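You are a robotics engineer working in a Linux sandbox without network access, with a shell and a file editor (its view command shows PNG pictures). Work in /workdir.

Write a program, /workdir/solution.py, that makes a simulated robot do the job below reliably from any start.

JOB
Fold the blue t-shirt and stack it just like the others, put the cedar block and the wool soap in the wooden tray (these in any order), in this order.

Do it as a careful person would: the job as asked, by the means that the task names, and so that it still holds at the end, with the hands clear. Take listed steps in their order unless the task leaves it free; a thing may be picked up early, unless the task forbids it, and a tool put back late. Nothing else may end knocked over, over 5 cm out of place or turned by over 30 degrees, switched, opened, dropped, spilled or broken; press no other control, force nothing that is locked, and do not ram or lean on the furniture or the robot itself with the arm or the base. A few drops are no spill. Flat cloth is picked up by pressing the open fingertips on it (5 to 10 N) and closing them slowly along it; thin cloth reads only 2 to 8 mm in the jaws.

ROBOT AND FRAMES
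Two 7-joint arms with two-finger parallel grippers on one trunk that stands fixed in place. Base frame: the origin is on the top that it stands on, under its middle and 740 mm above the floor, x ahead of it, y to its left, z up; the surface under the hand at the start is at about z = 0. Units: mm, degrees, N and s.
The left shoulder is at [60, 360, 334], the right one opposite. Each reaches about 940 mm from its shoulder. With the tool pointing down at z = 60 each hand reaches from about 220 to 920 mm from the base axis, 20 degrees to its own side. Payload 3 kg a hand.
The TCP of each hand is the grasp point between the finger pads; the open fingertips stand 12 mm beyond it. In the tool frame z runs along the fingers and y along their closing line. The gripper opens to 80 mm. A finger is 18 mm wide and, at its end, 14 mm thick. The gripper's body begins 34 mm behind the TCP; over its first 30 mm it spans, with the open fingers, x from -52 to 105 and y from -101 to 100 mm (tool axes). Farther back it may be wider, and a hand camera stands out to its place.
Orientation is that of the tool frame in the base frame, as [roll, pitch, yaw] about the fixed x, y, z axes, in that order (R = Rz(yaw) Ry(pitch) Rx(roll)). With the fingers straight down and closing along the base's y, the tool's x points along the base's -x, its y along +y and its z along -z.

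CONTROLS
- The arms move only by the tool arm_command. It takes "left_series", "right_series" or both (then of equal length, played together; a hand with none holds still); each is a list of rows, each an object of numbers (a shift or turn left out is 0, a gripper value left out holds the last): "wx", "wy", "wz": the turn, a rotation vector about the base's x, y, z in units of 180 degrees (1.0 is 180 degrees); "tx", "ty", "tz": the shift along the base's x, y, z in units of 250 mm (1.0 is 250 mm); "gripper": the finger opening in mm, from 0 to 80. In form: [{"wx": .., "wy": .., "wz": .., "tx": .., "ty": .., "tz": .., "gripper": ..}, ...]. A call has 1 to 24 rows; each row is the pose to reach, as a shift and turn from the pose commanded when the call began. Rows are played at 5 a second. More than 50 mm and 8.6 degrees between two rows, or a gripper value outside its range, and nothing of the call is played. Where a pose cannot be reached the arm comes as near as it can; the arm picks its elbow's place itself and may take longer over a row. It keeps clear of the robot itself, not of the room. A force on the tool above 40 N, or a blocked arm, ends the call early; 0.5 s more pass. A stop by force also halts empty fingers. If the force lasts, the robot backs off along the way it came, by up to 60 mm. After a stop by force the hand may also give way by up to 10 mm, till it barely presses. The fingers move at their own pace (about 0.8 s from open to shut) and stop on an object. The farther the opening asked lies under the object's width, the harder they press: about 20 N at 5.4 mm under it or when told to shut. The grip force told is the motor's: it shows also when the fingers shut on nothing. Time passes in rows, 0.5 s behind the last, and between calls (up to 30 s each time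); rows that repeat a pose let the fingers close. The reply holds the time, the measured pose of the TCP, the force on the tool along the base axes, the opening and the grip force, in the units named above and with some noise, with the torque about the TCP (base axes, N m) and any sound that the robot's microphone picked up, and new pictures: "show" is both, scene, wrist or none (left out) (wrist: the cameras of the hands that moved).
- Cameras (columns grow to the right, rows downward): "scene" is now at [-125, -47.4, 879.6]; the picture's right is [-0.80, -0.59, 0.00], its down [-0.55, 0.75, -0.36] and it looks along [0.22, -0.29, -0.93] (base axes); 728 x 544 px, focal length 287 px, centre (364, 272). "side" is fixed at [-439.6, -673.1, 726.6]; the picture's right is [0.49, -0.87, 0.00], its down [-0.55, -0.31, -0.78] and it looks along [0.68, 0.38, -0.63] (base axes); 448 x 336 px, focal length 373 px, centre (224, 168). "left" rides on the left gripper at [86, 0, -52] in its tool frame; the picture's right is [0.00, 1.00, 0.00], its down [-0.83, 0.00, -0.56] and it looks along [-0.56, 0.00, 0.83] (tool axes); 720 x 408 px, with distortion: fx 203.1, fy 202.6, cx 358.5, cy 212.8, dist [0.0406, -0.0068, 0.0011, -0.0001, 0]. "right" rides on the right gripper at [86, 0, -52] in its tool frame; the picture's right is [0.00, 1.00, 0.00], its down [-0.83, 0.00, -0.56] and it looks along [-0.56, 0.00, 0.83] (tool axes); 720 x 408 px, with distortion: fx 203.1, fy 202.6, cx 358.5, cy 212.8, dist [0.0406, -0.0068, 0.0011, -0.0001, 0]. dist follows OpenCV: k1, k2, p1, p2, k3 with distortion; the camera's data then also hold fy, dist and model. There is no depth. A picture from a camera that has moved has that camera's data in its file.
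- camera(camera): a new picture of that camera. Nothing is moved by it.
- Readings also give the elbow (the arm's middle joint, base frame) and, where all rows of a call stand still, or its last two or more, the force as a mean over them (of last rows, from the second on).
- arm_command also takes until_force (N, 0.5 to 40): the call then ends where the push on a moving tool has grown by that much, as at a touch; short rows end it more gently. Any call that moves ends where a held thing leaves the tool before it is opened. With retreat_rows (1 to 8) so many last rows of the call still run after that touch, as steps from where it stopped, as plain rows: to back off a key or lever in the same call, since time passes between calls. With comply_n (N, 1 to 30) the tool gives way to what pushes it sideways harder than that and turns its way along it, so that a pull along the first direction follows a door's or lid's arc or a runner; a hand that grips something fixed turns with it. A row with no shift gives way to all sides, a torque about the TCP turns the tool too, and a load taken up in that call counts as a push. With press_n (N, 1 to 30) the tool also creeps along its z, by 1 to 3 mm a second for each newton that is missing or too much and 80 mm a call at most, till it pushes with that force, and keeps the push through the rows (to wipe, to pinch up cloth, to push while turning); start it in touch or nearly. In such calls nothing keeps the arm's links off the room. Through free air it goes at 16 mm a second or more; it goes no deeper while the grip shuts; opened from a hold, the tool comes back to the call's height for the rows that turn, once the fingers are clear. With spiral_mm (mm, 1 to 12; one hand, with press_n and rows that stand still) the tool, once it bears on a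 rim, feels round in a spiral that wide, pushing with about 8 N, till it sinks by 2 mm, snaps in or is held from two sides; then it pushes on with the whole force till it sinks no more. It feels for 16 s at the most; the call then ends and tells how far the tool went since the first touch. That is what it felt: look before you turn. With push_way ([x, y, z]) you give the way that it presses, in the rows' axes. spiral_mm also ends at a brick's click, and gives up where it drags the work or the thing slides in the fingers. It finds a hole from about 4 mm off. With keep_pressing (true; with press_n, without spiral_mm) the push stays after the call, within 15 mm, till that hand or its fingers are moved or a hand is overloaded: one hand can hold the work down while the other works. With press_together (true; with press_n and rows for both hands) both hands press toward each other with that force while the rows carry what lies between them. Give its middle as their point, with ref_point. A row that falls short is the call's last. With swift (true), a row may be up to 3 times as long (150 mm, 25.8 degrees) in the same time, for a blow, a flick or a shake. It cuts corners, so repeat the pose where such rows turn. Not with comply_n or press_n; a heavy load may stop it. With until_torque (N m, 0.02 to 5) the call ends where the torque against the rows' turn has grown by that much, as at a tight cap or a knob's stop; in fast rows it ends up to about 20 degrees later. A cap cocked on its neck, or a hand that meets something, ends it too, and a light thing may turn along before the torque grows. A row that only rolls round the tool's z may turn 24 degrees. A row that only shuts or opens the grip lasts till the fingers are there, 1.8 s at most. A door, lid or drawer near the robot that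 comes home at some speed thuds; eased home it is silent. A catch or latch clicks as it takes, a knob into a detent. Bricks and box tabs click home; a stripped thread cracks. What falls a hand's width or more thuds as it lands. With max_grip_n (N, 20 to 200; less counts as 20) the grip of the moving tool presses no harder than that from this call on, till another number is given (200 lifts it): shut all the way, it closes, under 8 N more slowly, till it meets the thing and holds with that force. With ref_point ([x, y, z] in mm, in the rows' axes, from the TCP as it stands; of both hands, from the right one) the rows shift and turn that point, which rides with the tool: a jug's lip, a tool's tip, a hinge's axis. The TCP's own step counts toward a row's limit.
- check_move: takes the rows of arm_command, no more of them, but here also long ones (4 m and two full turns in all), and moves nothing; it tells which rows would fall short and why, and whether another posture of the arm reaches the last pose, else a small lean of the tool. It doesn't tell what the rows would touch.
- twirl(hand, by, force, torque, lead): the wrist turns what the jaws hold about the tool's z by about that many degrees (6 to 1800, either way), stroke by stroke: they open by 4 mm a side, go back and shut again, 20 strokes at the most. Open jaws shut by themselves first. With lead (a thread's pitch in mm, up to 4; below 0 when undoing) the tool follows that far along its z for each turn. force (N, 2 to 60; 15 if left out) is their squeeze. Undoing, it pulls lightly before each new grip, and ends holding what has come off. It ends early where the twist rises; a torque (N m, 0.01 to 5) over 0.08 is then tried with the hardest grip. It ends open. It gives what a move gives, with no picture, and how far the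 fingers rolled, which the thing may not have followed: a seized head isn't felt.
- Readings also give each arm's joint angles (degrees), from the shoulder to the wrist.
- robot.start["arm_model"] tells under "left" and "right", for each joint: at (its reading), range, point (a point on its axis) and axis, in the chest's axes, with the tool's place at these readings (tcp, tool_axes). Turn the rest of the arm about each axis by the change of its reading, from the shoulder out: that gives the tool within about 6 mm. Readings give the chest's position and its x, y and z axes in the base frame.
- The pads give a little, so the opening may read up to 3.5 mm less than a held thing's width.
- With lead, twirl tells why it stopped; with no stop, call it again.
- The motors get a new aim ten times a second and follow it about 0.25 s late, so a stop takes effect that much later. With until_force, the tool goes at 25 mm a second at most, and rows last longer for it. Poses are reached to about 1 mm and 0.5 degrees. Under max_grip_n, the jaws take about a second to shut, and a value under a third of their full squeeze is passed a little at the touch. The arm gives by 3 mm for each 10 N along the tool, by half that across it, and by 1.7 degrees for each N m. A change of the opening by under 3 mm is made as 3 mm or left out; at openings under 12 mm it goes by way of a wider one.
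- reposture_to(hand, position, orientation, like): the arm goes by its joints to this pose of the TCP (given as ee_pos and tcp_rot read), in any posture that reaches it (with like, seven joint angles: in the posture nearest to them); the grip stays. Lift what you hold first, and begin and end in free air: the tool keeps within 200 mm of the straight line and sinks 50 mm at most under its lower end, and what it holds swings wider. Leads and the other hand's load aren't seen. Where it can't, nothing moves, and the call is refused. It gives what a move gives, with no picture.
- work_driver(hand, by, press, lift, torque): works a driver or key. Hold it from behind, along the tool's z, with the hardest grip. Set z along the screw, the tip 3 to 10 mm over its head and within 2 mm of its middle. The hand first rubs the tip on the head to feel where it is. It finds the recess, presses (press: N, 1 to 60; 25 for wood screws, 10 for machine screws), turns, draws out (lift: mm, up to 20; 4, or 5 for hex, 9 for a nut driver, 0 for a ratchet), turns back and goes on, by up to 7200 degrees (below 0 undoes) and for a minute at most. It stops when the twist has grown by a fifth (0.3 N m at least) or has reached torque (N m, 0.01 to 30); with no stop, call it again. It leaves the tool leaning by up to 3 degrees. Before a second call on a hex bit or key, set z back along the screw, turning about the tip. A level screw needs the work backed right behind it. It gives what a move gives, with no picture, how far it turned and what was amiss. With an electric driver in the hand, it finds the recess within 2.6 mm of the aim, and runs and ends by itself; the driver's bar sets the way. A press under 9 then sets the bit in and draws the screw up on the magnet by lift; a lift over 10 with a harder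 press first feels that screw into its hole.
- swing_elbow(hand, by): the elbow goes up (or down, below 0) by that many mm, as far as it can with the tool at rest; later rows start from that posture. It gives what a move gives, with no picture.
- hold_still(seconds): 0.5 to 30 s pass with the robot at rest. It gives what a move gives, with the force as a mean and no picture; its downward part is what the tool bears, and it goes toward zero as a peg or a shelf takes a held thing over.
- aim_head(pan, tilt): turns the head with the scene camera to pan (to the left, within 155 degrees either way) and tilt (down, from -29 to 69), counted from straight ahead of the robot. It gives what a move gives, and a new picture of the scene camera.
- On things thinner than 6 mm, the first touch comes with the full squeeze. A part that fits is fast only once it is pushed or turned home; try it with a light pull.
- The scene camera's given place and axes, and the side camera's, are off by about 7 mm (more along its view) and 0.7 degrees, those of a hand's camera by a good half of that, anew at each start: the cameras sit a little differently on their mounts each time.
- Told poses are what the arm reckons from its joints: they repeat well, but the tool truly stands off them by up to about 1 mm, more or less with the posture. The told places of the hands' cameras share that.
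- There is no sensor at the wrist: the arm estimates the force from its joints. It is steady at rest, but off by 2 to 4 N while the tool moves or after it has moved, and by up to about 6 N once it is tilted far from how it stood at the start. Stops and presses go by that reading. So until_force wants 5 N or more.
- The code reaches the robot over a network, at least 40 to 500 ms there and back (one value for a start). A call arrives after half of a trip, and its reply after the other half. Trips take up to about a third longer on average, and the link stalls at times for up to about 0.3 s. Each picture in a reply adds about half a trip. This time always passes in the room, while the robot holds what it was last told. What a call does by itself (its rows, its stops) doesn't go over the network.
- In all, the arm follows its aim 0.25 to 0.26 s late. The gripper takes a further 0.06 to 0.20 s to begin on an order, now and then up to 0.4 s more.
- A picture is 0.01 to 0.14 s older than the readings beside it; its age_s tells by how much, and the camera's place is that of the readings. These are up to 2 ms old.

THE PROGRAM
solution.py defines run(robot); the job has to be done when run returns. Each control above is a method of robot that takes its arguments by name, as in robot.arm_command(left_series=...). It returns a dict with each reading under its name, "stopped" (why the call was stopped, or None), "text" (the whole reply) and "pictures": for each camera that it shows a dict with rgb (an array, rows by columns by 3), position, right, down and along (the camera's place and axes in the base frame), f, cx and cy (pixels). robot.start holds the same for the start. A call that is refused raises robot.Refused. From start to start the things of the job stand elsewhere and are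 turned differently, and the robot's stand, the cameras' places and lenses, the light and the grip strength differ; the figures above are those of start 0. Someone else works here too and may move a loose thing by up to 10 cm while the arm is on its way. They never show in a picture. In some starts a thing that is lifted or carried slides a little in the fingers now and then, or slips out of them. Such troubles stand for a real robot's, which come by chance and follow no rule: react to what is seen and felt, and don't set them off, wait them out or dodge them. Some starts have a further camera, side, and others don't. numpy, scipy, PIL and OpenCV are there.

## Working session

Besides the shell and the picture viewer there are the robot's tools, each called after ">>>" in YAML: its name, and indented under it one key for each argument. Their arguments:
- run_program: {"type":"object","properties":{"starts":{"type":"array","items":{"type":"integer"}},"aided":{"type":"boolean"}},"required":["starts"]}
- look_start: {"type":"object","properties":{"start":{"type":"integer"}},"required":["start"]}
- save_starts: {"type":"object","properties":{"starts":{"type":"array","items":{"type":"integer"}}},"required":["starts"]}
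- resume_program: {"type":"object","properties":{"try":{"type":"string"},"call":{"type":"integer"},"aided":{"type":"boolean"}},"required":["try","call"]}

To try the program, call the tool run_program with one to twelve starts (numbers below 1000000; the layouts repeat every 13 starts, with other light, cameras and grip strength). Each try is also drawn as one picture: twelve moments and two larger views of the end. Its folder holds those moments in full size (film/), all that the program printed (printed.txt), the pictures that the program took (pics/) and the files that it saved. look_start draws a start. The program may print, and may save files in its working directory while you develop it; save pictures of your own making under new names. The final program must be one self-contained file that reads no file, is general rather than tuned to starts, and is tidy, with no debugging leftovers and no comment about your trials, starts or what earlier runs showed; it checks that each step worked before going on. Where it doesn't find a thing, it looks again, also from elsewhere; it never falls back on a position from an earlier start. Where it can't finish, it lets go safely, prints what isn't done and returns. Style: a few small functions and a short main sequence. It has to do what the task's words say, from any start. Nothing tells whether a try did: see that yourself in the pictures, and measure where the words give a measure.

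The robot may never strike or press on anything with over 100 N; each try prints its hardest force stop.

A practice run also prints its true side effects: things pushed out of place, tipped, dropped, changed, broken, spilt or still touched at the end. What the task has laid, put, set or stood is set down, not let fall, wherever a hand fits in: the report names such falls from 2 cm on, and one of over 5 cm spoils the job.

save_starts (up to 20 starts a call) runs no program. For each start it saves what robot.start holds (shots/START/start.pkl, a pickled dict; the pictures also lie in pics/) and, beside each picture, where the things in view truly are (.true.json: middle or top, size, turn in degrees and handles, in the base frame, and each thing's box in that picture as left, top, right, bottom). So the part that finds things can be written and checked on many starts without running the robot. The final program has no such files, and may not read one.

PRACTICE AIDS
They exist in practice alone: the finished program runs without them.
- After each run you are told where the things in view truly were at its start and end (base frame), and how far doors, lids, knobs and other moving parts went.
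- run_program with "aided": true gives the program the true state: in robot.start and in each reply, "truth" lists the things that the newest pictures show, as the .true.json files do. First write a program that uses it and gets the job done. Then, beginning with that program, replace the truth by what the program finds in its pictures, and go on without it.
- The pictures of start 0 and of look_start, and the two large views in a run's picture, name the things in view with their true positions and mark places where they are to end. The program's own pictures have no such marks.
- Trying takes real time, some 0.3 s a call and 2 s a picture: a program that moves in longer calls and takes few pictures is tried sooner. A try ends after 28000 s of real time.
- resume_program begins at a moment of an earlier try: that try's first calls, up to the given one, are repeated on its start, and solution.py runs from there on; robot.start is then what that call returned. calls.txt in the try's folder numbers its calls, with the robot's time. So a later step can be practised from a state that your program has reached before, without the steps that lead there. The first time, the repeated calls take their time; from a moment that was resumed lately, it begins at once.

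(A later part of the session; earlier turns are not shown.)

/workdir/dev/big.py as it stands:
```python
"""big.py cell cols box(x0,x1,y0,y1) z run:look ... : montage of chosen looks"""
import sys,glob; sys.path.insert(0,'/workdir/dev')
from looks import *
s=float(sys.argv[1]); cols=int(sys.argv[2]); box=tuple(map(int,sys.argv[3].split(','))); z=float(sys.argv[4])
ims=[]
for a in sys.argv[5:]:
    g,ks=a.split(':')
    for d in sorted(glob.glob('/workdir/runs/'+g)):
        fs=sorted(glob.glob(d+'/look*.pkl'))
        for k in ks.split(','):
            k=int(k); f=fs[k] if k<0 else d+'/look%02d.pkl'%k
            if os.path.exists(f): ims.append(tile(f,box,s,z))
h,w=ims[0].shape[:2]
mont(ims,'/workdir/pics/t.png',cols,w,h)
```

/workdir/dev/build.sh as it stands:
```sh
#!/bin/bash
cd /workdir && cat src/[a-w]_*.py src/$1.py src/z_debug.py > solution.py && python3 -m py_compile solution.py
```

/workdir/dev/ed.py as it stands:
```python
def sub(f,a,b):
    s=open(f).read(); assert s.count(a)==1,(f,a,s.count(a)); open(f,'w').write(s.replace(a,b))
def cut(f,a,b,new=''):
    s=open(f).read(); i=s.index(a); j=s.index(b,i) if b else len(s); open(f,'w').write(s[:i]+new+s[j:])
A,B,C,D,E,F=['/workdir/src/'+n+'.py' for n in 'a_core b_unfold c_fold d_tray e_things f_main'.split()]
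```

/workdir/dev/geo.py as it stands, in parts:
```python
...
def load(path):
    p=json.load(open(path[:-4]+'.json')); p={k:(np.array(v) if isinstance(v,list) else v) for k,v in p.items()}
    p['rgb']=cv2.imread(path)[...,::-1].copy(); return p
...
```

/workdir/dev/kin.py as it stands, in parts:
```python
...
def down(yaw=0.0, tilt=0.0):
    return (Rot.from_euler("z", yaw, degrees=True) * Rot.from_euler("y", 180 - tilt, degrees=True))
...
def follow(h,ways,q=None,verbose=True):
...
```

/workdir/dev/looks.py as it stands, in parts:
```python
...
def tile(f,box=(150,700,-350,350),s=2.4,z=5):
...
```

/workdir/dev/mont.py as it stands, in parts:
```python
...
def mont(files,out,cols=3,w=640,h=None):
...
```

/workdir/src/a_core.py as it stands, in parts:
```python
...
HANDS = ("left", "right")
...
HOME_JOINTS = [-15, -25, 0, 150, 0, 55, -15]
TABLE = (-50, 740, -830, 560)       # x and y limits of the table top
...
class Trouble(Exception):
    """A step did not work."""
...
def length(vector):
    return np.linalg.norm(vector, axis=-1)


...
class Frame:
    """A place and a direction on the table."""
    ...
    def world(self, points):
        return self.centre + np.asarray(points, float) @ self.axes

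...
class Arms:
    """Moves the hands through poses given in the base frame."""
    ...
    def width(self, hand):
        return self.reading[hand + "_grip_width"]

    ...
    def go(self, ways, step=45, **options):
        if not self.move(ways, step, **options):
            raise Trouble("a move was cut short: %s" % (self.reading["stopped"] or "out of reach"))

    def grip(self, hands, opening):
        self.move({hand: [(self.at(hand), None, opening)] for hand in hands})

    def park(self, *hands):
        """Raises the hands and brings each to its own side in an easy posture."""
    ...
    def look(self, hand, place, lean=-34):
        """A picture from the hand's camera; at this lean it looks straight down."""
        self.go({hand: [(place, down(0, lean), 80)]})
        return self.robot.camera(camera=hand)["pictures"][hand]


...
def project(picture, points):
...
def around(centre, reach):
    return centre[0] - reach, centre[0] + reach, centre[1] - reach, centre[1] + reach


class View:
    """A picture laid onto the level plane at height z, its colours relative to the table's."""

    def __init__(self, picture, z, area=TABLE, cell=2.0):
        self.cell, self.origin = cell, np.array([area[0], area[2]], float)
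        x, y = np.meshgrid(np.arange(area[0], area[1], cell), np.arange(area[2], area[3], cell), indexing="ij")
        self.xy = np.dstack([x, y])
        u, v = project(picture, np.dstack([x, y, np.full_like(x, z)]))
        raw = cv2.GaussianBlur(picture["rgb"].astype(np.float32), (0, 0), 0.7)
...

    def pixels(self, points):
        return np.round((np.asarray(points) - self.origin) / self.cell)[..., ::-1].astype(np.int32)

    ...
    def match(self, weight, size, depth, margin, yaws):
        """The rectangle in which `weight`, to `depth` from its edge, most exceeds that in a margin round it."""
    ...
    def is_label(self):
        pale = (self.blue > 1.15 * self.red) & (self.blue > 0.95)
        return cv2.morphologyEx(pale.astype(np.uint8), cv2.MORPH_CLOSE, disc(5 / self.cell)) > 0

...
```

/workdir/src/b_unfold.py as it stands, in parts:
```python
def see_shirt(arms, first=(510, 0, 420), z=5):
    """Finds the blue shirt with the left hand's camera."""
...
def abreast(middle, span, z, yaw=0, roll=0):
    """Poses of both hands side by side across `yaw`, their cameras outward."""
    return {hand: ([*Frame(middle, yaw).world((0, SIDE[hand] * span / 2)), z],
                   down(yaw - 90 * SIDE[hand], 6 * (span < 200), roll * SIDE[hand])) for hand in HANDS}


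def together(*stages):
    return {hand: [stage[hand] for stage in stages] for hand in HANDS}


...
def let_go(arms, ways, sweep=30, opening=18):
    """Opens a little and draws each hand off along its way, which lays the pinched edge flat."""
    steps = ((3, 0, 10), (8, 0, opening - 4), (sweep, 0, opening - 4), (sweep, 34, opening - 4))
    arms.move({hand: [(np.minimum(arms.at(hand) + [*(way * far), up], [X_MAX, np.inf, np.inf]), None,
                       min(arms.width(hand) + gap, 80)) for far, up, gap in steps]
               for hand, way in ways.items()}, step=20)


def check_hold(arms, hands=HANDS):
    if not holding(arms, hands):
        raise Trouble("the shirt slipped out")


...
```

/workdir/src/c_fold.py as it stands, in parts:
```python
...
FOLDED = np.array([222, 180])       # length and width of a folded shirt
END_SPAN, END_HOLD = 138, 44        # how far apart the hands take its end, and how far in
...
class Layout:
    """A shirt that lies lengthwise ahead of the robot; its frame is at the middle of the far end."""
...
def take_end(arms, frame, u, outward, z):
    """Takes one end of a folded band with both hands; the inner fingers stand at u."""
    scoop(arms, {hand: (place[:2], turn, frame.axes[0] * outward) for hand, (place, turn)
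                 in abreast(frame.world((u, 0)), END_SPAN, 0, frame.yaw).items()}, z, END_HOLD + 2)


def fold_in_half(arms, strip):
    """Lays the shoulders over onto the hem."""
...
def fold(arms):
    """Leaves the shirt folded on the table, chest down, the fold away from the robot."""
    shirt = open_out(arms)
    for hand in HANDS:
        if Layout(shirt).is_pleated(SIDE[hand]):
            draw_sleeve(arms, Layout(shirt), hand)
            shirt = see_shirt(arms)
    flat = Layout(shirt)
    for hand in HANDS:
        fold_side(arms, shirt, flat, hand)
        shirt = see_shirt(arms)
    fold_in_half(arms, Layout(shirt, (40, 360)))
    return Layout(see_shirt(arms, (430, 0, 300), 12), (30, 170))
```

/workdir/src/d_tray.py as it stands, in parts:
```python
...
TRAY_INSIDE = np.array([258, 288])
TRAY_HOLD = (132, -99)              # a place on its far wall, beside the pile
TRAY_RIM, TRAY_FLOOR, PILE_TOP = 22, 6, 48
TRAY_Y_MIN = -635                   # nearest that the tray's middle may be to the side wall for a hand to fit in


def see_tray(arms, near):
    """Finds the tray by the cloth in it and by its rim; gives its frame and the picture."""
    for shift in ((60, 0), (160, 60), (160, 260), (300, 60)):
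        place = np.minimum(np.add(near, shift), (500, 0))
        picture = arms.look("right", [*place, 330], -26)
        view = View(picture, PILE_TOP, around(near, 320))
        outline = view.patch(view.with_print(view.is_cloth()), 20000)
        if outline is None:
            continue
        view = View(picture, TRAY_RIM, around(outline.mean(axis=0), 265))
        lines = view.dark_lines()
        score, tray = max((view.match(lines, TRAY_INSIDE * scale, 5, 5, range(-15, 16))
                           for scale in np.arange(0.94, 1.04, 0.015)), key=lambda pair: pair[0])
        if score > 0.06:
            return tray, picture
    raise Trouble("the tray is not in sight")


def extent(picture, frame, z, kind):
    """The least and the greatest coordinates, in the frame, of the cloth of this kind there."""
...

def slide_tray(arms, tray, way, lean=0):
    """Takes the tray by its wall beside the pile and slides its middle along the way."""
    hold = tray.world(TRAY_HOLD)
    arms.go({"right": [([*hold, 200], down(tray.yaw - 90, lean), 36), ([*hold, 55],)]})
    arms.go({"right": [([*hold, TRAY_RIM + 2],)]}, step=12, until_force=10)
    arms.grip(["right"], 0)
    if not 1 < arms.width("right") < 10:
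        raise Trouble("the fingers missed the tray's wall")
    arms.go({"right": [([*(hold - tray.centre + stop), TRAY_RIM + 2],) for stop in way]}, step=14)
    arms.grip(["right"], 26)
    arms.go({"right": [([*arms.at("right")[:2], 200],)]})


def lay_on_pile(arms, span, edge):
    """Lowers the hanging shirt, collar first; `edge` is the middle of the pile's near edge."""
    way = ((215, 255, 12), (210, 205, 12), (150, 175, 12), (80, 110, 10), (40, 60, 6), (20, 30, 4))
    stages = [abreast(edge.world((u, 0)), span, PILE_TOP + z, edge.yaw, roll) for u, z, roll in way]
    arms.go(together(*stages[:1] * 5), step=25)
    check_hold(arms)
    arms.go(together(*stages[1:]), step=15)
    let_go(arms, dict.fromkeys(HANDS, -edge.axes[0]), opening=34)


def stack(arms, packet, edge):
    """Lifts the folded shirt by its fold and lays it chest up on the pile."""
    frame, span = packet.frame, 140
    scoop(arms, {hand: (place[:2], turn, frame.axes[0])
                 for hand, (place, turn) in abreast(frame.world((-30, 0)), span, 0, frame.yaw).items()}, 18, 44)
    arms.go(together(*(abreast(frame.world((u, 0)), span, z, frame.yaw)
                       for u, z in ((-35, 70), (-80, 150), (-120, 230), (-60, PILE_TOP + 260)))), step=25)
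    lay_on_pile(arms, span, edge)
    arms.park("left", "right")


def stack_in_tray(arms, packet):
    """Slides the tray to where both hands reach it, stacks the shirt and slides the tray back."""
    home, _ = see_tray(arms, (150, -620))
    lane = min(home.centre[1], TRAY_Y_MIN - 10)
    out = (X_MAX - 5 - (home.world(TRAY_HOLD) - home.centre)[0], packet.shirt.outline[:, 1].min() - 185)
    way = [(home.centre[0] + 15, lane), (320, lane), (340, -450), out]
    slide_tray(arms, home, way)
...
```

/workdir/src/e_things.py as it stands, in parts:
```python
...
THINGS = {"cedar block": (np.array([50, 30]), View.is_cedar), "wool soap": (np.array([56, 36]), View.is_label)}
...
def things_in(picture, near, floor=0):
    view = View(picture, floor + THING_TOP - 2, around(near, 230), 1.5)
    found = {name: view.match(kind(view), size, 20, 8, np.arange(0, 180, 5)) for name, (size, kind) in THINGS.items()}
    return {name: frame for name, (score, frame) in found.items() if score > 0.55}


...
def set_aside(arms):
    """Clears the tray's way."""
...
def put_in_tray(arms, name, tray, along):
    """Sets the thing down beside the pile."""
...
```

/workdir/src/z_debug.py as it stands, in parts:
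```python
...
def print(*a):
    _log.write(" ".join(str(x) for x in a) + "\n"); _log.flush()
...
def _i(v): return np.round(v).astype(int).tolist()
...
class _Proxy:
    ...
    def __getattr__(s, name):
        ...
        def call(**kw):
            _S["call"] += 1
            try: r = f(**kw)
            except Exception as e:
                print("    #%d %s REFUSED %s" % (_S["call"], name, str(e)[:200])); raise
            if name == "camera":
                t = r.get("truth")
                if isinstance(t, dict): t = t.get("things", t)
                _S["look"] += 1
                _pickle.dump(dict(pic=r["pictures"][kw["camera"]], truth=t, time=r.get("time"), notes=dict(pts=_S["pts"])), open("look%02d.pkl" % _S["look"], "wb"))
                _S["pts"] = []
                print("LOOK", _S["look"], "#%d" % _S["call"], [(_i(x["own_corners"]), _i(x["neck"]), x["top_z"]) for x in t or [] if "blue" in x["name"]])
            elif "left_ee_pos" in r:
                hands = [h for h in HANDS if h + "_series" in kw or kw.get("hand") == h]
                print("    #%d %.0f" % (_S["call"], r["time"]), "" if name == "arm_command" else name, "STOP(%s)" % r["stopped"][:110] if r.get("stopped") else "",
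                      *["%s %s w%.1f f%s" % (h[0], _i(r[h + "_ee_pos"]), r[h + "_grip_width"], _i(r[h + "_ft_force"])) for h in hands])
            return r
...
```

View /workdir/pics/t.png

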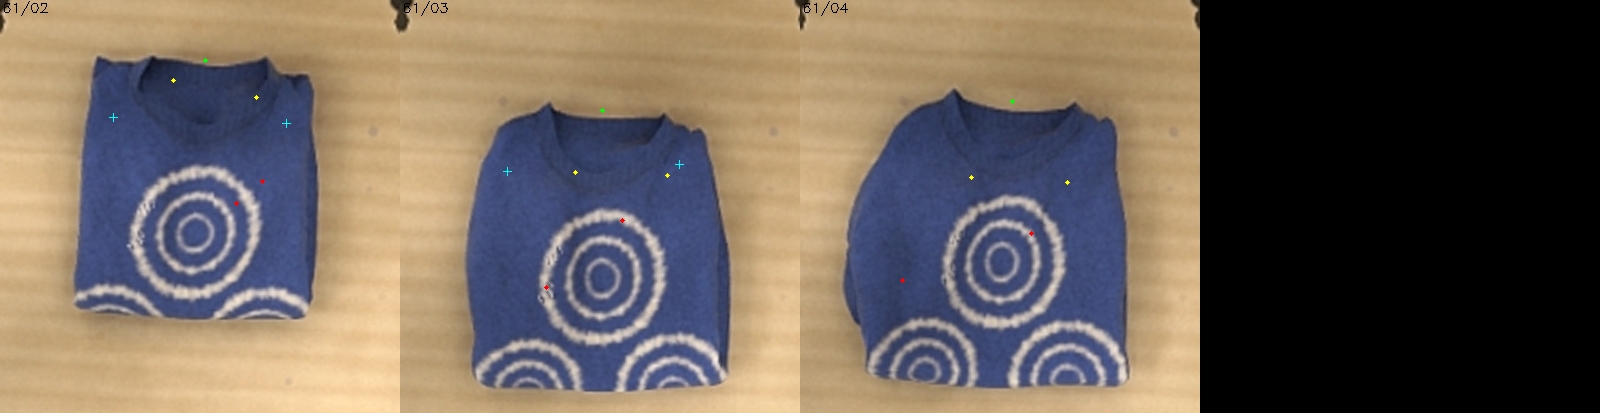

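```bash
cd /workdir && cat > dev/t2.py <<'EOF'
import sys,glob,pickle
exec(''.join(open(f).read() for f in sorted(glob.glob('/workdir/src/[a-w]_*.py'))))
sys.path.insert(0,'/workdir/dev'); from mont import mont
ims=[]
for f,near in (('020_start60/look23',(590,-700)),('020_start60/look25',(550,-650)),('020_start59/look24',(590,-700)),('020_start60/look16',(363,-445))):
    pic=pickle.load(open('/workdir/runs/%s.pkl'%f,'rb'))['pic']
    view=View(pic,18,around(near,230),1.5)
    print(f,{n:(round(float(s),2),fr.centre,fr.yaw) for n,(size,kind) in THINGS.items() for s,fr in [view.match(kind(view),size,20,8,np.arange(0,180,5))]})
    im=np.clip(np.dstack([view.blue,view.green,view.red])*128,0,255).astype(np.uint8)[::-1,::-1]
    m=(view.is_label()*255).astype(np.uint8)[::-1,::-1]
    ims+=[cv2.resize(pic['rgb'][...,::-1],(540,307)),np.hstack([im,np.dstack([m]*3)])[:, :540+74][:307]]
mont([cv2.resize(i,(560,300)) for i in ims],'/workdir/pics/t.png',2,560,300)
EOF
python3 dev/t2.py
```

```text
020_start60/look23 {'cedar block': (0.0, array([ 397.5, -819. ]), np.int64(25)), 'wool soap': (0.15, array([ 601.5, -702. ]), np.int64(95))}
020_start60/look25 {'cedar block': (0.0, array([ 357.5, -842.5]), np.int64(0)), 'wool soap': (0.43, array([ 590. , -701.5]), np.int64(85))}
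020_start59/look24 {'cedar block': (0.0, array([ 715.5, -784.5]), np.int64(45)), 'wool soap': (0.22, array([ 597., -699.]), np.int64(95))}
020_start60/look16 {'cedar block': (0.17, array([ 245.5, -637.5]), np.int64(85)), 'wool soap': (0.81, array([ 359.5, -445.5]), np.int64(85))}
```

View /workdir/pics/t.png

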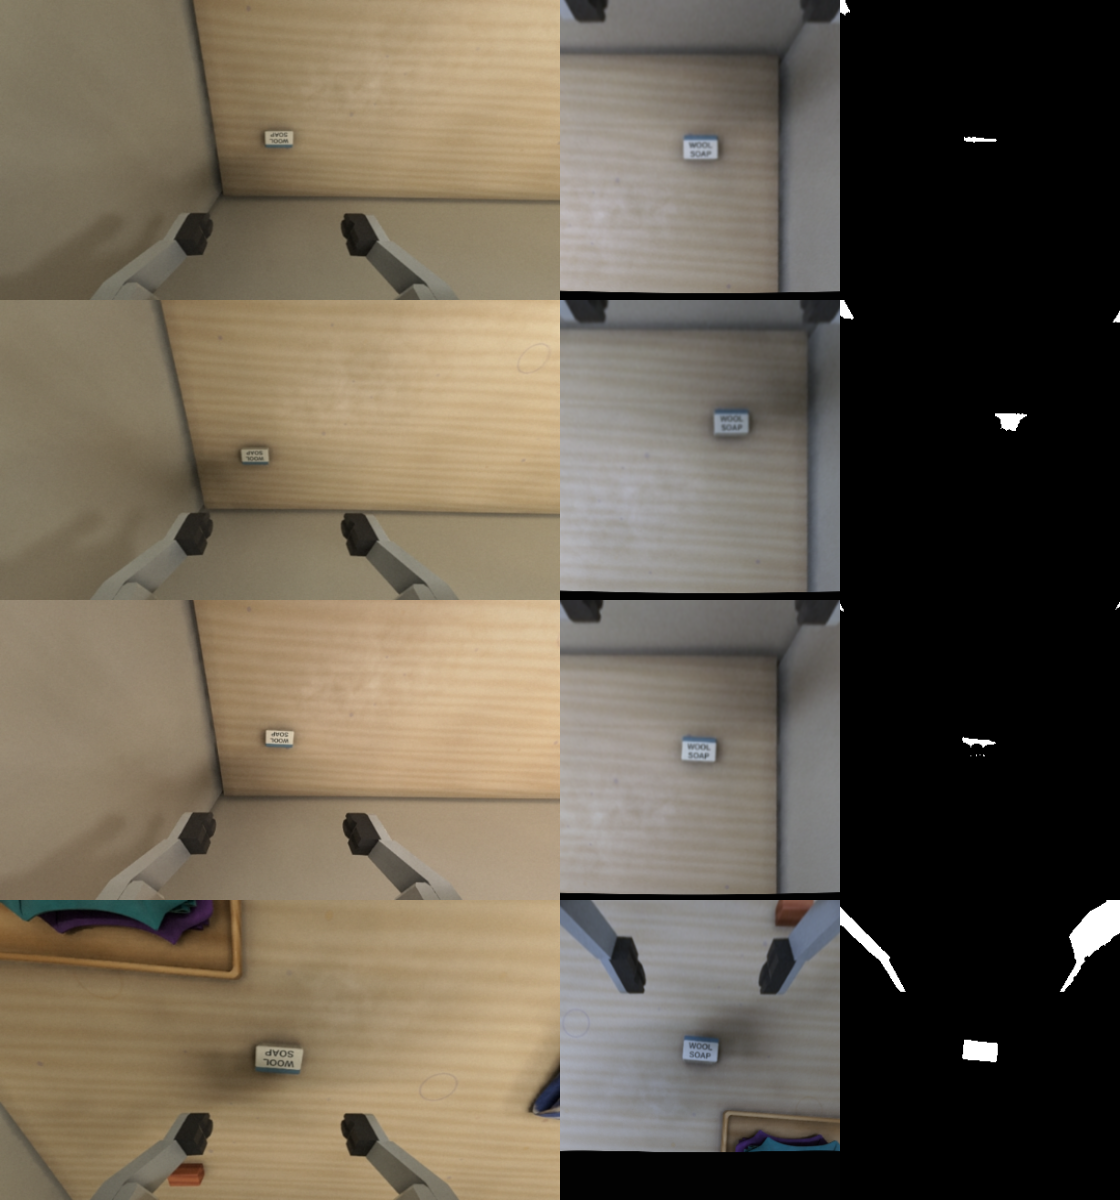

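```bash
cd /workdir && cat dev/t1.py | head -40; python3 - <<'EOF'
exec(open('dev/ed.py').read())
cut(A,"class View:","    def pixels(self",'''def sample(picture, area, z, cell):
    """The points of a grid on the level plane at height z, and the picture's colours there."""
    x, y = np.meshgrid(np.arange(area[0], area[1], cell), np.arange(area[2], area[3], cell), indexing="ij")
    u, v = project(picture, np.dstack([x, y, np.full_like(x, z)]))
    smooth = cv2.GaussianBlur(picture["rgb"].astype(np.float32), (0, 0), 0.7)
    return np.dstack([x, y]), cv2.remap(smooth, u.astype(np.float32), v.astype(np.float32), cv2.INTER_LINEAR)


def table_colour(picture):
    xy, rgb = sample(picture, TABLE, 0, 8.0)
    red, green, blue = np.moveaxis(rgb, 2, 0)
    near = length(xy - picture["position"][:2]) < picture["position"][2] + 80
    wood = near & (red > 1.25 * blue) & (green > 1.1 * blue) & (red > 60)
    if wood.sum() < 50:
        raise Trouble("the table is not in sight")
    return np.median(rgb[wood], axis=0)


class View:
    """A picture laid onto the level plane at height z, its colours relative to the table's."""

    def __init__(self, picture, z, area=TABLE, cell=2.0):
        self.cell, self.origin = cell, np.array([area[0], area[2]], float)
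        self.xy, rgb = sample(picture, area, z, cell)
        self.red, self.green, self.blue = np.moveaxis(rgb / table_colour(picture) + 0.02, 2, 0)

''')
EOF
python3 dev/t2.py
```

```text
import sys,glob,pickle,time,os; sys.path.insert(0,'/workdir/dev')
for f in sorted(glob.glob('/workdir/src/[a-w]_*.py')): exec(open(f).read())
np.set_printoptions(precision=1,suppress=True)
def tr(d,n): return [t for t in d['truth'] if t['name']==n]
class A:
    def __init__(s,p): s.p=p
    def look(s,*a,**k): return s.p
    def park(s,*a): pass
for d in sorted(glob.glob('/workdir/runs/016*')):
    a=pickle.load(open(d+'/look01.pkl','rb')); b=pickle.load(open(d+'/look02.pkl','rb'))
    t0=time.time()
    out=['%s %s'%(n[:5],f.centre-tr(a,n)[0]['centre'][:2]) for n,f in things_in(a['pic'],(380,-470)).items()]
    f,p=see_tray(A(b['pic']),(150,-620)); t=tr(b,'wooden tray')[0]
    view = View(p, TRAY_RIM, around(f.centre, 265), 1.5)
    sc=view.match(view.dark_lines(), TRAY_INSIDE, 5, 5, [f.yaw])[0]; sc2=view.match(view.dark_lines(), TRAY_INSIDE, 5, 5, [f.yaw+12])[0]
    out.append('tray %.3f %.3f %s %.1f'%(sc,sc2,f.centre-t['centre'][:2],nearest_turn(f.yaw-t['yaw'],0,90)))
    e=extent(p,f,40,View.is_cloth); out.append('pile %s %s'%(e[1]-e[0],f.world(e.mean(0))-tr(b,'folded teal t-shirt')[0]['centre'][:2]))
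    print(d[-2:],*out,'%.1fs'%(time.time()-t0))
for d in sorted(glob.glob('/workdir/runs/015*')):
    for k in (3,4,5,6,7):
        if not os.path.exists(d+'/look%02d.pkl'%k): continue
        a=pickle.load(open(d+'/look%02d.pkl'%k,'rb')); s=see_shirt(A(a['pic'])); t=tr(a,'blue tie-dyed t-shirt')[0]
        if k in(3,4):
            tip=free_tip(s,np.array([420,300 if k==3 else -300])); print(d[-2:],k,tip,length(np.array(t['own_corners'])[:,:2]-tip),length(tip-s.farthest_from(tip)))
        else:
            L=Layout(s); print(d[-2:],k,L.is_flat(),L.frame.centre,round(L.frame.yaw,1),round(L.length),L.widths[::4],s.print_area,L.sleeve(1),L.sleeve(-1))
020_start60/look23 {'cedar block': (0.0, array([ 397.5, -892.5]), np.int64(0)), 'wool soap': (0.83, array([ 589.5, -702. ]), np.int64(90))}
020_start60/look25 {'cedar block': (0.0, array([ 357.5, -842.5]), np.int64(0)), 'wool soap': (0.69, array([ 591.5, -701.5]), np.int64(95))}
020_start59/look24 {'cedar block': (0.0, array([ 397.5, -892.5]), np.int64(0)), 'wool soap': (0.81, array([ 588., -699.]), np.int64(90))}
020_start60/look16 {'cedar block': (0.18, array([ 245.5, -637.5]), np.int64(85)), 'wool soap': (0.81, array([ 359.5, -445.5]), np.int64(85))}
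```

```bash
cd /workdir && python3 dev/t1.py 2>&1 | head -8 | cut -c1-200; python3 - <<'EOF'
import sys; sys.path.insert(0,'/workdir/dev')
from looks import *
ims=[]
for f,z in (('020_start60/look20',5),('020_start60/look26',5),('020_start60/look01',5)):
    box=(-60,400,-760,-160); s=1.0
    im=tile('/workdir/runs/%s.pkl'%f,box,s,z)
    for x in range(0,400,50): cv2.line(im,(0,int((box[1]-x)/s)),(im.shape[1],int((box[1]-x)/s)),(255,255,255),1); cv2.putText(im,str(x),(2,int((box[1]-x)/s)-2),0,0.4,(0,0,255),1)
    for y in range(-750,-160,50): cv2.line(im,(int((box[3]-y)/s),0),(int((box[3]-y)/s),im.shape[0]),(255,255,255),1); cv2.putText(im,str(y),(int((box[3]-y)/s)+1,25),0,0.35,(0,0,255),1)
    ims.append(im)
mont(ims,'/workdir/pics/t.png',3,600,460)
EOF
```

```text
32 cedar [ 5.5 -7. ] wool  [ 1.5 -5. ] tray 0.068 0.019 [ 3.5 -3.6] 1.0 pile [209.8 176.5] [ 1.7 -4. ] 4.3s
33 cedar [-2. -2.] wool  [-2.5  0.5] tray 0.128 0.017 [-4.8 -0.3] 0.0 pile [217.6 181.7] [-5.9  1.3] 4.3s
34 cedar [ 0.  -3.5] wool  [-1.5 -2.5] tray 0.063 0.016 [-0.4 -0.7] 1.0 pile [209.1 175.4] [-3.  -0.6] 3.7s
35 cedar [ 0.5 -4.5] wool  [-2. -1.] tray 0.096 0.023 [-0.  -0.8] 0.0 pile [211.5 178.5] [-2.3 -1.1] 3.9s
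36 cedar [ 4.5 -7. ] wool  [ 1.5 -4.5] tray 0.060 0.021 [ 3.3 -2.4] 0.0 pile [211.5 177. ] [ 0.1 -1.9] 4.5s
37 cedar [-0.5  0. ] wool  [-1.5  3. ] tray 0.154 0.017 [-1.8  3. ] 1.0 pile [216.8 180.6] [-4.7  2.6] 5.0s
38 cedar [ 0.5 -7. ] wool  [-1.  -5.5] tray 0.090 0.015 [-1.3 -5.2] 0.0 pile [212.3 177.7] [-3.1 -3.8] 4.1s
39 cedar [-0.5 -2.5] wool  [0.5 0.5] tray 0.108 0.014 [-2.3 -0.7] 0.0 pile [219.  184.5] [-4.6  2.6] 4.3s
```

View /workdir/pics/t.png

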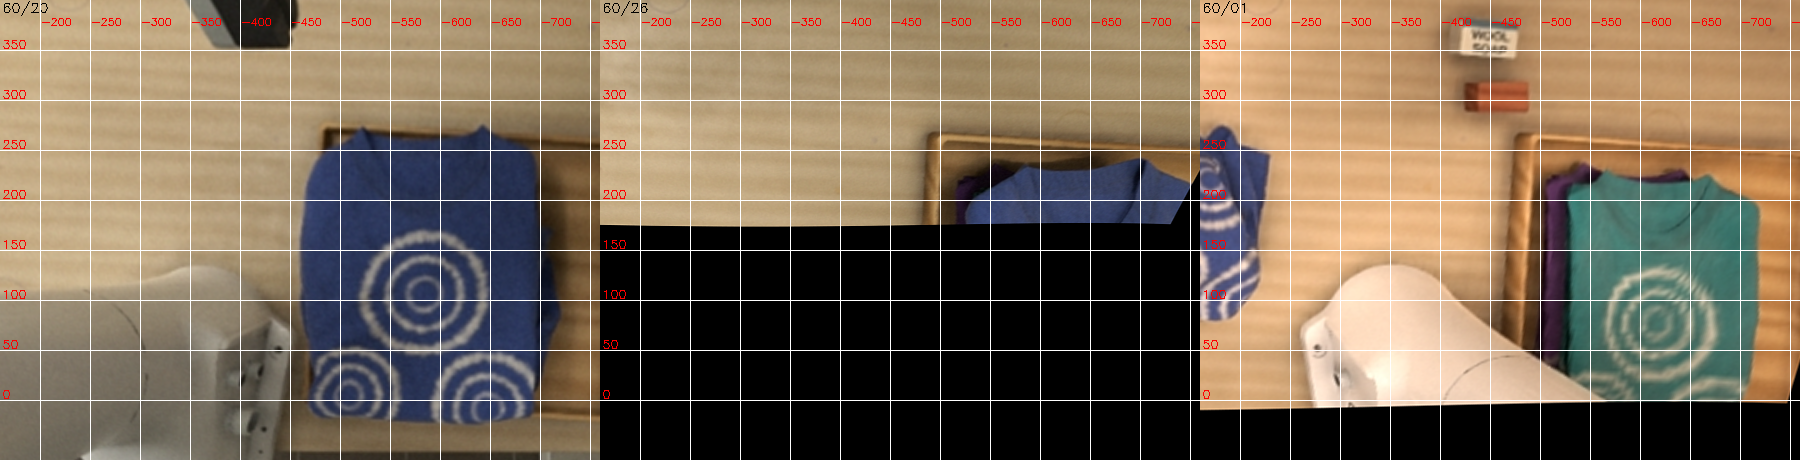

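```bash
cd /workdir && python3 - <<'EOF'
exec(open('dev/ed.py').read())
cut(D,"def slide_tray",None,'''def slide_tray(arms, tray, way, lean=0):
    """Takes the tray by its wall beside the pile and slides it through the frames of the way."""
    def pose(frame, z=TRAY_RIM + 2):
        return [*frame.world(TRAY_HOLD), z], down(frame.yaw - 90, lean)

    arms.go({"right": [(*pose(tray, 200), 36), pose(tray, 55)]})
    arms.go({"right": [pose(tray)]}, step=12, until_force=10)
    arms.grip(["right"], 0)
    if not 1 < arms.width("right") < 10:
        raise Trouble("the fingers missed the tray's wall")
    arms.go({"right": [pose(stop) for stop in way]}, step=14)
    arms.grip(["right"], 26)
    arms.go({"right": [pose(way[-1], 200)]})


def stack(arms, packet, pile):
    """Draws the folded shirt by its fold up onto the pile, whose frame is at its near edge."""
    start = Frame(packet.frame.world((-packet.length, 0)), packet.frame.yaw)
    take_end(arms, start, 30, -1, 18)
    stages = [abreast(start.world((15, 0)), END_SPAN, 75, start.yaw)]
    stages += [abreast(pile.world((u, 0)), END_SPAN, PILE_TOP + z, pile.yaw, roll)
               for u, z, roll in ((230, 60, 0), (130, 60, -5), (50, 45, -12), (24, 26, -12))]
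    arms.go(together(*stages), step=15)
    check_hold(arms)
    let_go(arms, dict.fromkeys(HANDS, -pile.axes[0]), opening=34)
    arms.park("left", "right")


def stack_in_tray(arms, packet):
    """Slides the tray up to the folded shirt, stacks the shirt and slides the tray back."""
    home, _ = see_tray(arms, (150, -620))
    fold_x, fold_y = packet.frame.world((-packet.length, 0))
    out = Frame((min(fold_x - 180, TRAY_LANE), np.clip(fold_y, -20, 20) - 36), 0)
    lane = [Frame((TRAY_LANE, y), 0) for y in (min(home.centre[1], TRAY_Y_MIN), -170)]
    slide_tray(arms, home, [Frame((home.centre[0] + 40, lane[0].centre[1] - 5), home.yaw), *lane, out])
    tray, picture = see_tray(arms, out.centre)
    low, high = extent(picture, tray, PILE_TOP - 8, View.is_cloth)
    middle = (low + high) / 2
    arms.park("right")
    stack(arms, packet, Frame(tray.world(middle - (FOLDED[0] / 2, 0)), tray.yaw))
    tray, picture = see_tray(arms, tray.centre)
    print(low, high, *extent(picture, tray, PILE_TOP + 12, View.is_blue))
    end = Frame((home.centre[0], max(home.centre[1], TRAY_Y_MIN)), home.yaw)
    slide_tray(arms, tray, [lane[1], Frame((TRAY_LANE, TRAY_Y_MIN), 0),
                            Frame((end.centre[0] + 40, TRAY_Y_MIN), end.yaw), end], -7)
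    return end.centre
''')
sub(D,"TRAY_Y_MIN = -635 ","TRAY_LANE = 291                     # x at which it passes between the right arm's base and the shirt\nTRAY_Y_MIN = -635 ")
sub(D,"place = np.minimum(np.add(near, shift), (500, 0))","place = np.minimum(np.add(near, shift), (500, 60))")
cut(C,"    return Layout(see_shirt(arms, (430",None,"    return Layout(see_shirt(arms, (530, 0, 300), 18), (45, 180))\n")
EOF
cat > src/x_half.py <<'EOF'

TRACED = "scoop fold_in_half see_tray extent slide_tray stack things_in pick carry"
def run(robot):
    arms = Arms(robot)
    fold_in_half(arms, Layout(see_shirt(arms), (40, 360)))
    packet = Layout(see_shirt(arms, (530, 0, 300), 18), (45, 180))
    set_aside(arms)
    tray, _ = see_tray(arms, stack_in_tray(arms, packet))
    put_in_tray(arms, "cedar block", tray, -35)
    put_in_tray(arms, "wool soap", tray, 60)
    tray, picture = see_tray(arms, tray.centre)
    things_in(picture, tray.centre, TRAY_FLOOR)
    things_in(arms.look("right", [*tray.world((40, -70)), 220], -14), tray.centre, TRAY_FLOOR)
    arms.park("right")
EOF
dev/build.sh x_half; cat > dev/k2.py <<'EOF'
import sys,glob; sys.path.insert(0,'/workdir/dev')
import kin
exec(''.join(open(f).read() for f in sorted(glob.glob('/workdir/src/[a-w]_*.py'))))
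np.set_printoptions(precision=0,suppress=True)
def chk(stages):
    for h in HANDS:
        kin.follow(h,[s[h] for s in stages],HOME_JOINTS)
edge=Frame((145,-20),0)
st=[abreast((450,0),138,150),abreast((450,0),138,18)]
st+=[abreast(edge.world((u,0)),138,48+z,0,roll) for u,z,roll in ((230, 60, 0), (130, 60, -5), (50, 45, -12), (24, 26, -12),(-6,26,-12),(-6,60,-12))]
chk(st)
print(st[-1]['left'][1].apply([0,0,1]),st[-1]['right'][1].apply([0,0,1]))
EOF
python3 dev/k2.py | cut -c1-130
```

```text
left [450.  69. 150.] err 0.0 0.0 worst 0.0 [ 28   7   8 142   8  28 -61] elbow [159. 294. 638.] wrist [373. 133. 352.]
left [450.  69.  18.] err 0.0 0.0 worst 0.0 [ 30  28   7 139  11  10 -65] elbow [246. 241. 575.] wrist [370. 128. 220.]
left [375.  49. 108.] err 0.0 0.0 worst 0.0 [ 39   8   5 151  12  18 -56] elbow [151. 275. 636.] wrist [302. 119. 309.]
left [275.  49. 108.] err 0.0 0.0 worst 0.0 [ 47   0  10 160  24  19 -56] elbow [107. 290. 650.] wrist [220. 119. 314.]
left [195.  49.  93.] err 0.0 0.0 worst 0.0 [ 56  -1  12 164  42  20 -62] elbow [ 89. 286. 651.] wrist [161. 112. 306.]
left [169.  49.  74.] err 0.0 0.0 worst 0.0 [ 61   3  13 164  52  16 -66] elbow [ 91. 266. 645.] wrist [133. 107. 288.]
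left [139.  49.  74.] err 0.0 0.0 worst 0.0 [ 66   2  14 166  57  15 -65] elbow [ 79. 267. 646.] wrist [103. 108. 288.]
left [139.  49. 108.] err 0.0 0.0 worst 0.0 [ 66  -7  12 168  45  21 -54] elbow [ 61. 315. 658.] wrist [111. 122. 319.]
right [450. -69. 150.] err 0.0 0.0 worst 0.0 [ 28   7   8 142   8  28 -61] elbow [ 159. -294.  638.] wrist [ 373. -133.  352.]
right [450. -69.  18.] err 0.0 0.0 worst 0.0 [ 30  28   7 139  11  10 -65] elbow [ 246. -242.  575.] wrist [ 370. -128.  220.]
right [375. -89. 108.] err 0.0 0.0 worst 0.0 [ 34   5   7 156  14  16 -62] elbow [ 143. -292.  642.] wrist [ 297. -152.  310.]
right [275. -89. 108.] err 0.0 0.0 worst 0.0 [ 42  -4  11 166  27  18 -62] elbow [  93. -308.  655.] wrist [ 215. -151.  316.]
right [195. -89.  93.] err 0.0 0.0 worst 0.0 [ 53  -5  13 170  45  21 -67] elbow [  77. -308.  656.] wrist [ 158. -145.  308.]
right [169. -89.  74.] err 0.0 0.0 worst 0.0 [ 60  -1  13 170  57  16 -72] elbow [  82. -285.  651.] wrist [ 129. -137.  290.]
right [139. -89.  74.] err 0.0 0.0 worst 0.0 [ 65  -2  15 171  64  15 -72] elbow [  70. -287.  652.] wrist [  99. -138.  290.]
right [139. -89. 108.] err 0.0 0.0 worst 0.0 [ 54 -13  25 174  53  23 -61] elbow [  32. -340.  659.] wrist [ 105. -153.  321.]
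[-0. -0. -1.] [-0.  0. -1.]
```

```bash
cd /workdir && sed -i 's/np.clip(fold_y, -20, 20) - 36/np.clip(fold_y, -10, 10) - 36/' src/d_tray.py && dev/build.sh x_half
```

```text
(no output)
```

>>> resume_program:
  try: "020_start61"
  call: 109
  aided: true

```text
start 61: the program ran to its end; ended at 397 s after 45 calls; force stops 0; side effects: market tray was pushed out of place; market tray is still touched; picture: runs/022_start61/film.png
truly, at the start (base frame, mm): blue tie-dyed t-shirt middle [172.0, -134.0, 32.0], its own corners (two of the hem, then the upper outer ends) [[251.0, -129.0, 1.0], [179.0, -139.0, 1.0], [123.0, -36.0, 1.0], [227.0, -211.0, 1.0]], the middle of its top edge [88.0, -112.0, 5.0], 21% lying open; cedar block middle [289.0, -445.0, 10.0], turned -101.0 degrees; market tray top [107.0, -632.0, 6.0], turned -90.0 degrees; wool soap middle [377.0, -483.0, 10.0], turned -63.0 degrees; folded teal t-shirt middle [103.0, -596.0, 37.0], turned -90.0 degrees; folded purple t-shirt middle [111.0, -595.0, 16.0], turned -91.0 degrees
truly, at the end (base frame, mm): blue tie-dyed t-shirt middle [546.0, 4.0, 14.0], its own corners (two of the hem, then the upper outer ends) [[636.0, 21.0, 4.0], [623.0, -46.0, 3.0], [576.0, -36.0, 5.0], [528.0, -8.0, 17.0]], the middle of its top edge [661.0, -5.0, 15.0], 27% lying open; cedar block middle [589.0, -600.0, 10.0], turned -90.0 degrees; market tray top [291.0, -269.0, 7.0], turned -90.0 degrees; wool soap middle [589.0, -701.0, 10.0], turned -92.0 degrees; wooden tray middle [291.0, -269.0, 12.0], turned -90.0 degrees; folded teal t-shirt middle [287.0, -233.0, 38.0], turned -89.0 degrees; folded purple t-shirt middle [294.0, -231.0, 17.0], turned -90.0 degrees
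```

```bash
cd /workdir; tail -32 runs/022*/log.txt | cut -c1-250 | grep -v "^  File\|^    \^\|^    [a-z]"
```

```text
> see_tray  (150,-620) 
    #39 375   r [210, -620, 330] w79.8 f[2, 2, -1]
LOOK 7 #40 [([[636, 21, 4], [623, -46, 3], [576, -36, 5], [528, -8, 17]], [661, -5, 15], 45.0)]
< see_tray (Frame<centre=[108, -630] yaw=0 axes=[[1, 0], [0, 1]]>,pic)
> slide_tray  Frame<centre=[108, -630] yaw=0 axes=[[1, 0], [0, 1]]> (Frame<centre=[148, -640] yaw=0 axes=[[1, 0], [0, 1]]>,Frame<centre=[291, -635] yaw=0 axes=[[1, 0], [0, 1]]>,Frame<centre=[291, -170] yaw=0 axes=[[1, 0], [0, 1]]>,Frame<centre=[272, 
    #41 383   r [240, -730, 56] w36.5 f[0, 1, 0]
    #42 385   r [240, -730, 25] w36.5 f[-1, 2, 2]
    #43 386   r [240, -730, 25] w6.1 f[-1, 2, 2]
    #44 392   r [423, -598, 24] w6.1 f[1, -3, -1]
    #45 396   r [423, -365, 26] w6.1 f[-1, 0, -4]
    SHORT want [[404, -131, 24]] [[153, -19, -164, 157, -42, 7, 119]]
< TROUBLE slide_tray a move was cut short: out of reach
Traceback (most recent call last):
<run_path>.Trouble: a move was cut short: out of reach
```

```bash
cd /workdir && python3 - <<'EOF'
exec(open('dev/ed.py').read())
cut(D,"def slide_tray","def stack(",'''def slide_tray(arms, tray, way):
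    """Takes the tray by its far wall, beside the pile, and slides it through the frames of the way."""
    wall = TRAY_INSIDE[0] / 2 + 3
    hold = (wall, max(-92, *(HAND_Y_MIN - frame.world((wall, 0))[1] for frame in (tray, *way))))

    def pose(frame, z=TRAY_RIM + 2):
        return [*frame.world(hold), z], down(frame.yaw + 90)

    arms.go({"right": [(*pose(tray, 180), 30), pose(tray, 55)]})
    arms.go({"right": [pose(tray)]}, step=12, until_force=10)
    arms.grip(["right"], 0)
    if not 1 < arms.width("right") < 10:
        raise Trouble("the fingers missed the tray's wall")
    arms.go({"right": [pose(stop) for stop in way]}, step=14)
    arms.grip(["right"], 24)
    arms.go({"right": [pose(way[-1], 180)]})


''')
cut(D,"TRAY_HOLD =","TRAY_RIM,")
cut(D,"TRAY_Y_MIN = -635","\n\ndef see_tray","TRAY_Y_MIN, HAND_Y_MIN = -630, -720  # how near to the side wall the tray is set, and the hand on it goes\n")
sub(D,'''    home, _ = see_tray(arms, (150, -620))''','''    arms.park("right")
    home, _ = see_tray(arms, (150, -620))''')
sub(D,'''    lane = [Frame((TRAY_LANE, y), 0) for y in (min(home.centre[1], TRAY_Y_MIN), -170)]
    slide_tray(arms, home, [Frame((home.centre[0] + 40, lane[0].centre[1] - 5), home.yaw), *lane, out])''','''    lane = [Frame(place, 0) for place in ((home.centre[0] + 70, TRAY_Y_MIN), (TRAY_LANE, TRAY_Y_MIN), (TRAY_LANE, -170))]
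    slide_tray(arms, home, [*lane, out])''')
sub(D,'''    end = Frame((home.centre[0], max(home.centre[1], TRAY_Y_MIN)), home.yaw)
    slide_tray(arms, tray, [lane[1], Frame((TRAY_LANE, TRAY_Y_MIN), 0),
                            Frame((end.centre[0] + 40, TRAY_Y_MIN), end.yaw), end], -7)''','''    end = Frame((home.centre[0], max(home.centre[1], TRAY_Y_MIN)), 0)
    slide_tray(arms, tray, [*lane[::-1], end])''')
sub('/workdir/src/z_debug.py','''_i(r[h + "_ft_force"])) for h in hands])''','''_i(r[h + "_ft_force"])) + (" ODD %s" % _i(r[h + "_joint angles"]) if abs(r[h + "_joint angles"][2]) > 70 else "") for h in hands])''')
EOF
dev/build.sh x_half
```

```text
(no output)
```

>>> resume_program:
  try: "020_start61"
  call: 109
  aided: true

```text
start 61: the program ran to its end; ended at 509 s after 87 calls; force stops 0; side effects: none; picture: runs/023_start61/film.png
truly, at the start (base frame, mm): blue tie-dyed t-shirt middle [172.0, -134.0, 32.0], its own corners (two of the hem, then the upper outer ends) [[251.0, -129.0, 1.0], [179.0, -139.0, 1.0], [123.0, -36.0, 1.0], [227.0, -211.0, 1.0]], the middle of its top edge [88.0, -112.0, 5.0], 21% lying open; cedar block middle [289.0, -445.0, 10.0], turned -101.0 degrees; market tray top [107.0, -632.0, 6.0], turned -90.0 degrees; wool soap middle [377.0, -483.0, 10.0], turned -63.0 degrees; folded teal t-shirt middle [103.0, -596.0, 37.0], turned -90.0 degrees; folded purple t-shirt middle [111.0, -595.0, 16.0], turned -91.0 degrees
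truly, at the end (base frame, mm): blue tie-dyed t-shirt middle [79.0, -579.0, 60.0], its own corners (two of the hem, then the upper outer ends) [[179.0, -558.0, 53.0], [177.0, -636.0, 51.0], [95.0, -638.0, 57.0], [55.0, -584.0, 53.0]], the middle of its top edge [187.0, -580.0, 55.0], 29% lying open; cedar block middle [127.0, -722.0, 16.0], turned 179.0 degrees; market tray top [109.0, -622.0, 6.0], turned -90.0 degrees; wool soap middle [591.0, -700.0, 10.0], turned -92.0 degrees; wooden tray middle [109.0, -622.0, 11.0], turned -90.0 degrees; folded teal t-shirt middle [106.0, -586.0, 37.0], turned -90.0 degrees; folded purple t-shirt middle [113.0, -585.0, 16.0], turned -91.0 degrees
```

```bash
cd /workdir; sed -n '/> slide_tray/,$p' runs/023*/log.txt | cut -c1-200 | grep -v "^  File\|^    \^\|^    [a-z~]\|^  *~\|reposture" | head -75; grep -c ODD runs/023*/log.txt; python3 dev/big.py 0.8 4 100,700,-220,160 55 '023*:8,9'
```

```text
> slide_tray  Frame<centre=[108, -630] yaw=0 axes=[[1, 0], [0, 1]]> (Frame<centre=[178, -630] yaw=0 axes=[[1, 0], [0, 1]]>,Frame<centre=[291, -630] yaw=0 axes=[[1, 0], [0, 1]]>,Frame<centre=[291, -170
    #43 383   r [241, -720, 55] w30.0 f[0, 1, 0]
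    #44 385   r [241, -720, 24] w30.0 f[-1, 2, 2]
    #45 386   r [240, -720, 24] w6.1 f[-1, 2, 1]
    #46 392   r [423, -595, 24] w6.1 f[0, -3, -1]
    #47 398   r [423, -261, 24] w6.1 f[-1, -2, 1]
    #48 401   r [401, -122, 24] w6.1 f[0, -2, 1]
    #49 402   r [401, -122, 24] w23.9 f[0, -1, 0]
    #50 404   r [402, -122, 180] w23.9 f[0, 0, -2]
> see_tray  [270, -32] 
    #51 407   r [330, -32, 330] w79.4 f[1, 0, -1]
LOOK 8 #52 [([[637, 21, 4], [623, -45, 3], [556, -53, 9], [518, -1, 9]], [656, 0, 7], 43.0)]
< see_tray (Frame<centre=[271, -33] yaw=0 axes=[[1, 0], [0, 1]]>,pic)
> extent pic Frame<centre=[271, -33] yaw=0 axes=[[1, 0], [0, 1]]> 40 is_cloth 
< extent [[-114, -52], [101, 130]]
> stack  Layout<shirt=Shirt<centre=[550, 3] print_area=4300> frame=Frame<centre=[650, 2] yaw=-0.602 axes=[[1, 0], [0, 1]]> length=200> Frame<centre=[153, 6] yaw=0 axes=[[1, 0], [0, 1]]> 
> scoop  {left:((481,72.8),R,[-1, 0]),right:((479,-65.2),R,[-1, 0])} 18 46 
    #54 418   l [456, 73, 148] w46.0 f[-1, 1, 0]
    #55 422   r [454, -63, 148] w46.4 f[0, 0, -1]
    #56 423   l [456, 73, 52] w46.0 f[-2, 1, 1] r [455, -64, 53] w46.4 f[0, 1, 1]
    #57 425   l [457, 73, 21] w45.6 f[-3, 2, 8] r [455, -65, 20] w46.4 f[-1, 1, 7]
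    #58 427   l [479, 72, 21] w7.6 f[-5, 1, 10] r [478, -64, 21] w8.7 f[-4, 2, 7]
    #59 434   l [195, 75, 86] w6.8 f[0, 0, 1] ODD [-39, 22, 82, 168, -37, 16, -9] r [195, -63, 86] w8.4 f[1, 1, 0]
    #60 435   l [178, 75, 74] w6.8 f[1, -1, 3] ODD [-28, 19, 75, 170, -33, 10, -10] r [178, -62, 75] w8.4 f[2, 1, 2]
    #61 438   l [147, 75, 108] w36.9 f[-1, 1, -1] ODD [-53, 22, 105, 174, -31, 17, -6] r [148, -63, 108] w38.4 f[-1, 2, -1]
    #62 439   l [207, 76, 160] w36.9 f[0, 1, 0] ODD [-69, 36, 113, 168, -34, 36, -10] r [179, -63, 160] w38.4 f[0, 1, 0]
> see_tray  [271, -33] 
    #65 449   r [330, -32, 330] w79.8 f[1, 1, -1]
LOOK 9 #66 [([[339, 30, 54], [337, -48, 51], [256, -51, 57], [214, 2, 53]], [346, 8, 55], 90.0)]
< see_tray (Frame<centre=[277, -40] yaw=0 axes=[[1, 0], [0, 1]]>,pic)
> extent pic Frame<centre=[277, -40] yaw=0 axes=[[1, 0], [0, 1]]> 60 is_blue 
< extent [[-133, -48], [82, 152]]
[-113.5  -52. ] [101.  129.5] [-133.   -47.5] [ 81.5 152. ]
> slide_tray  Frame<centre=[277, -40] yaw=0 axes=[[1, 0], [0, 1]]> (Frame<centre=[291, -170] yaw=0 axes=[[1, 0], [0, 1]]>,Frame<centre=[291, -630] yaw=0 axes=[[1, 0], [0, 1]]>,Frame<centre=[178, -630]
    #67 457   r [408, -129, 55] w30.4 f[0, 1, 1]
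    #68 459   r [408, -130, 24] w30.4 f[0, 1, 1]
    #69 461   r [408, -130, 24] w6.1 f[-1, 1, 0]
    #70 466   r [422, -454, 24] w6.1 f[-2, 4, 1]
    #71 472   r [360, -719, 24] w6.1 f[2, 2, 0]
    #72 475   r [240, -719, 24] w6.1 f[2, 2, -1]
    #73 477   r [240, -719, 24] w23.9 f[0, 2, -1]
    #74 478   r [240, -719, 180] w23.9 f[-1, 0, -1]
> see_tray  [108, -630] 
    #75 482   r [168, -629, 330] w79.4 f[1, 2, -1]
LOOK 10 #76 [([[179, -558, 53], [177, -636, 51], [95, -638, 57], [55, -584, 53]], [187, -580, 55], 90.0)]
< see_tray (Frame<centre=[117, -627] yaw=0 axes=[[1, 0], [0, 1]]>,pic)
> pick  cedar block (590,-600) 10 
    #77 489   r [589, -599, 260] w79.4 f[-1, 2, 0] ODD [-143, -41, 107, 103, 32, 79, -46]
LOOK 11 #78 [([[179, -558, 53], [177, -636, 51], [95, -638, 57], [55, -584, 53]], [187, -580, 55], 90.0)]
> things_in pic (590,-600) 
< things_in {cedar block:Frame<centre=[590, -599] yaw=90 axes=[[0, 1], [-1, 0]]>,wool soap:Frame<centre=[591, -698] yaw=85 axes=[[0, 1], [-1, 0]]>}
    #79 491   r [589, -598, 130] w79.4 f[0, 2, 0] ODD [-149, -50, 118, 107, 41, 67, -49]
LOOK 12 #80 [([[179, -558, 53], [177, -636, 51], [95, -638, 57], [55, -584, 53]], [187, -580, 55], 90.0)]
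> things_in pic [590, -599] 
< things_in {cedar block:Frame<centre=[589, -598] yaw=90 axes=[[0, 1], [-1, 0]]>,wool soap:Frame<centre=[590, -698] yaw=85 axes=[[0, 1], [-1, 0]]>}
    #81 494   r [588, -598, 50] w76.4 f[1, 1, 0] ODD [-152, -55, 125, 109, 50, 56, -54]
    #82 496   r [589, -597, 20] w76.4 f[0, 1, 0] ODD [-153, -60, 126, 108, 55, 56, -55]
    #83 498   r [589, -597, 20] w49.4 f[0, 2, 0] ODD [-153, -60, 126, 108, 55, 56, -55]
< pick -10
> carry  ([467, -627],[367, -723],[82, -723]) R 6 30 
    #84 504   r [271, -722, 50] w49.4 f[1, 0, -1] ODD [-164, -55, 110, 139, 74, 61, -20]
    #85 506   r [127, -722, 50] w49.4 f[0, 1, -1] ODD [-164, -99, 100, 147, 97, 99, -42]
    SHORT want [[82, -723, 50]] [[-164, -99, 100, 147, 97, 99, -42]]
    #86 507   r [127, -722, 50] w65.4 f[0, 1, -1] ODD [-164, -99, 100, 147, 97, 99, -42]
    #87 508   r [128, -721, 96] w65.4 f[0, 0, -2] ODD [-164, -99, 93, 148, 90, 103, -43]
    SHORT want [[127, -722, 130]] [[-164, -99, 93, 148, 90, 103, -43]]
< TROUBLE carry a move was cut short: out of reach
Traceback (most recent call last):
<run_path>.Trouble: a move was cut short: out of reach

30
```

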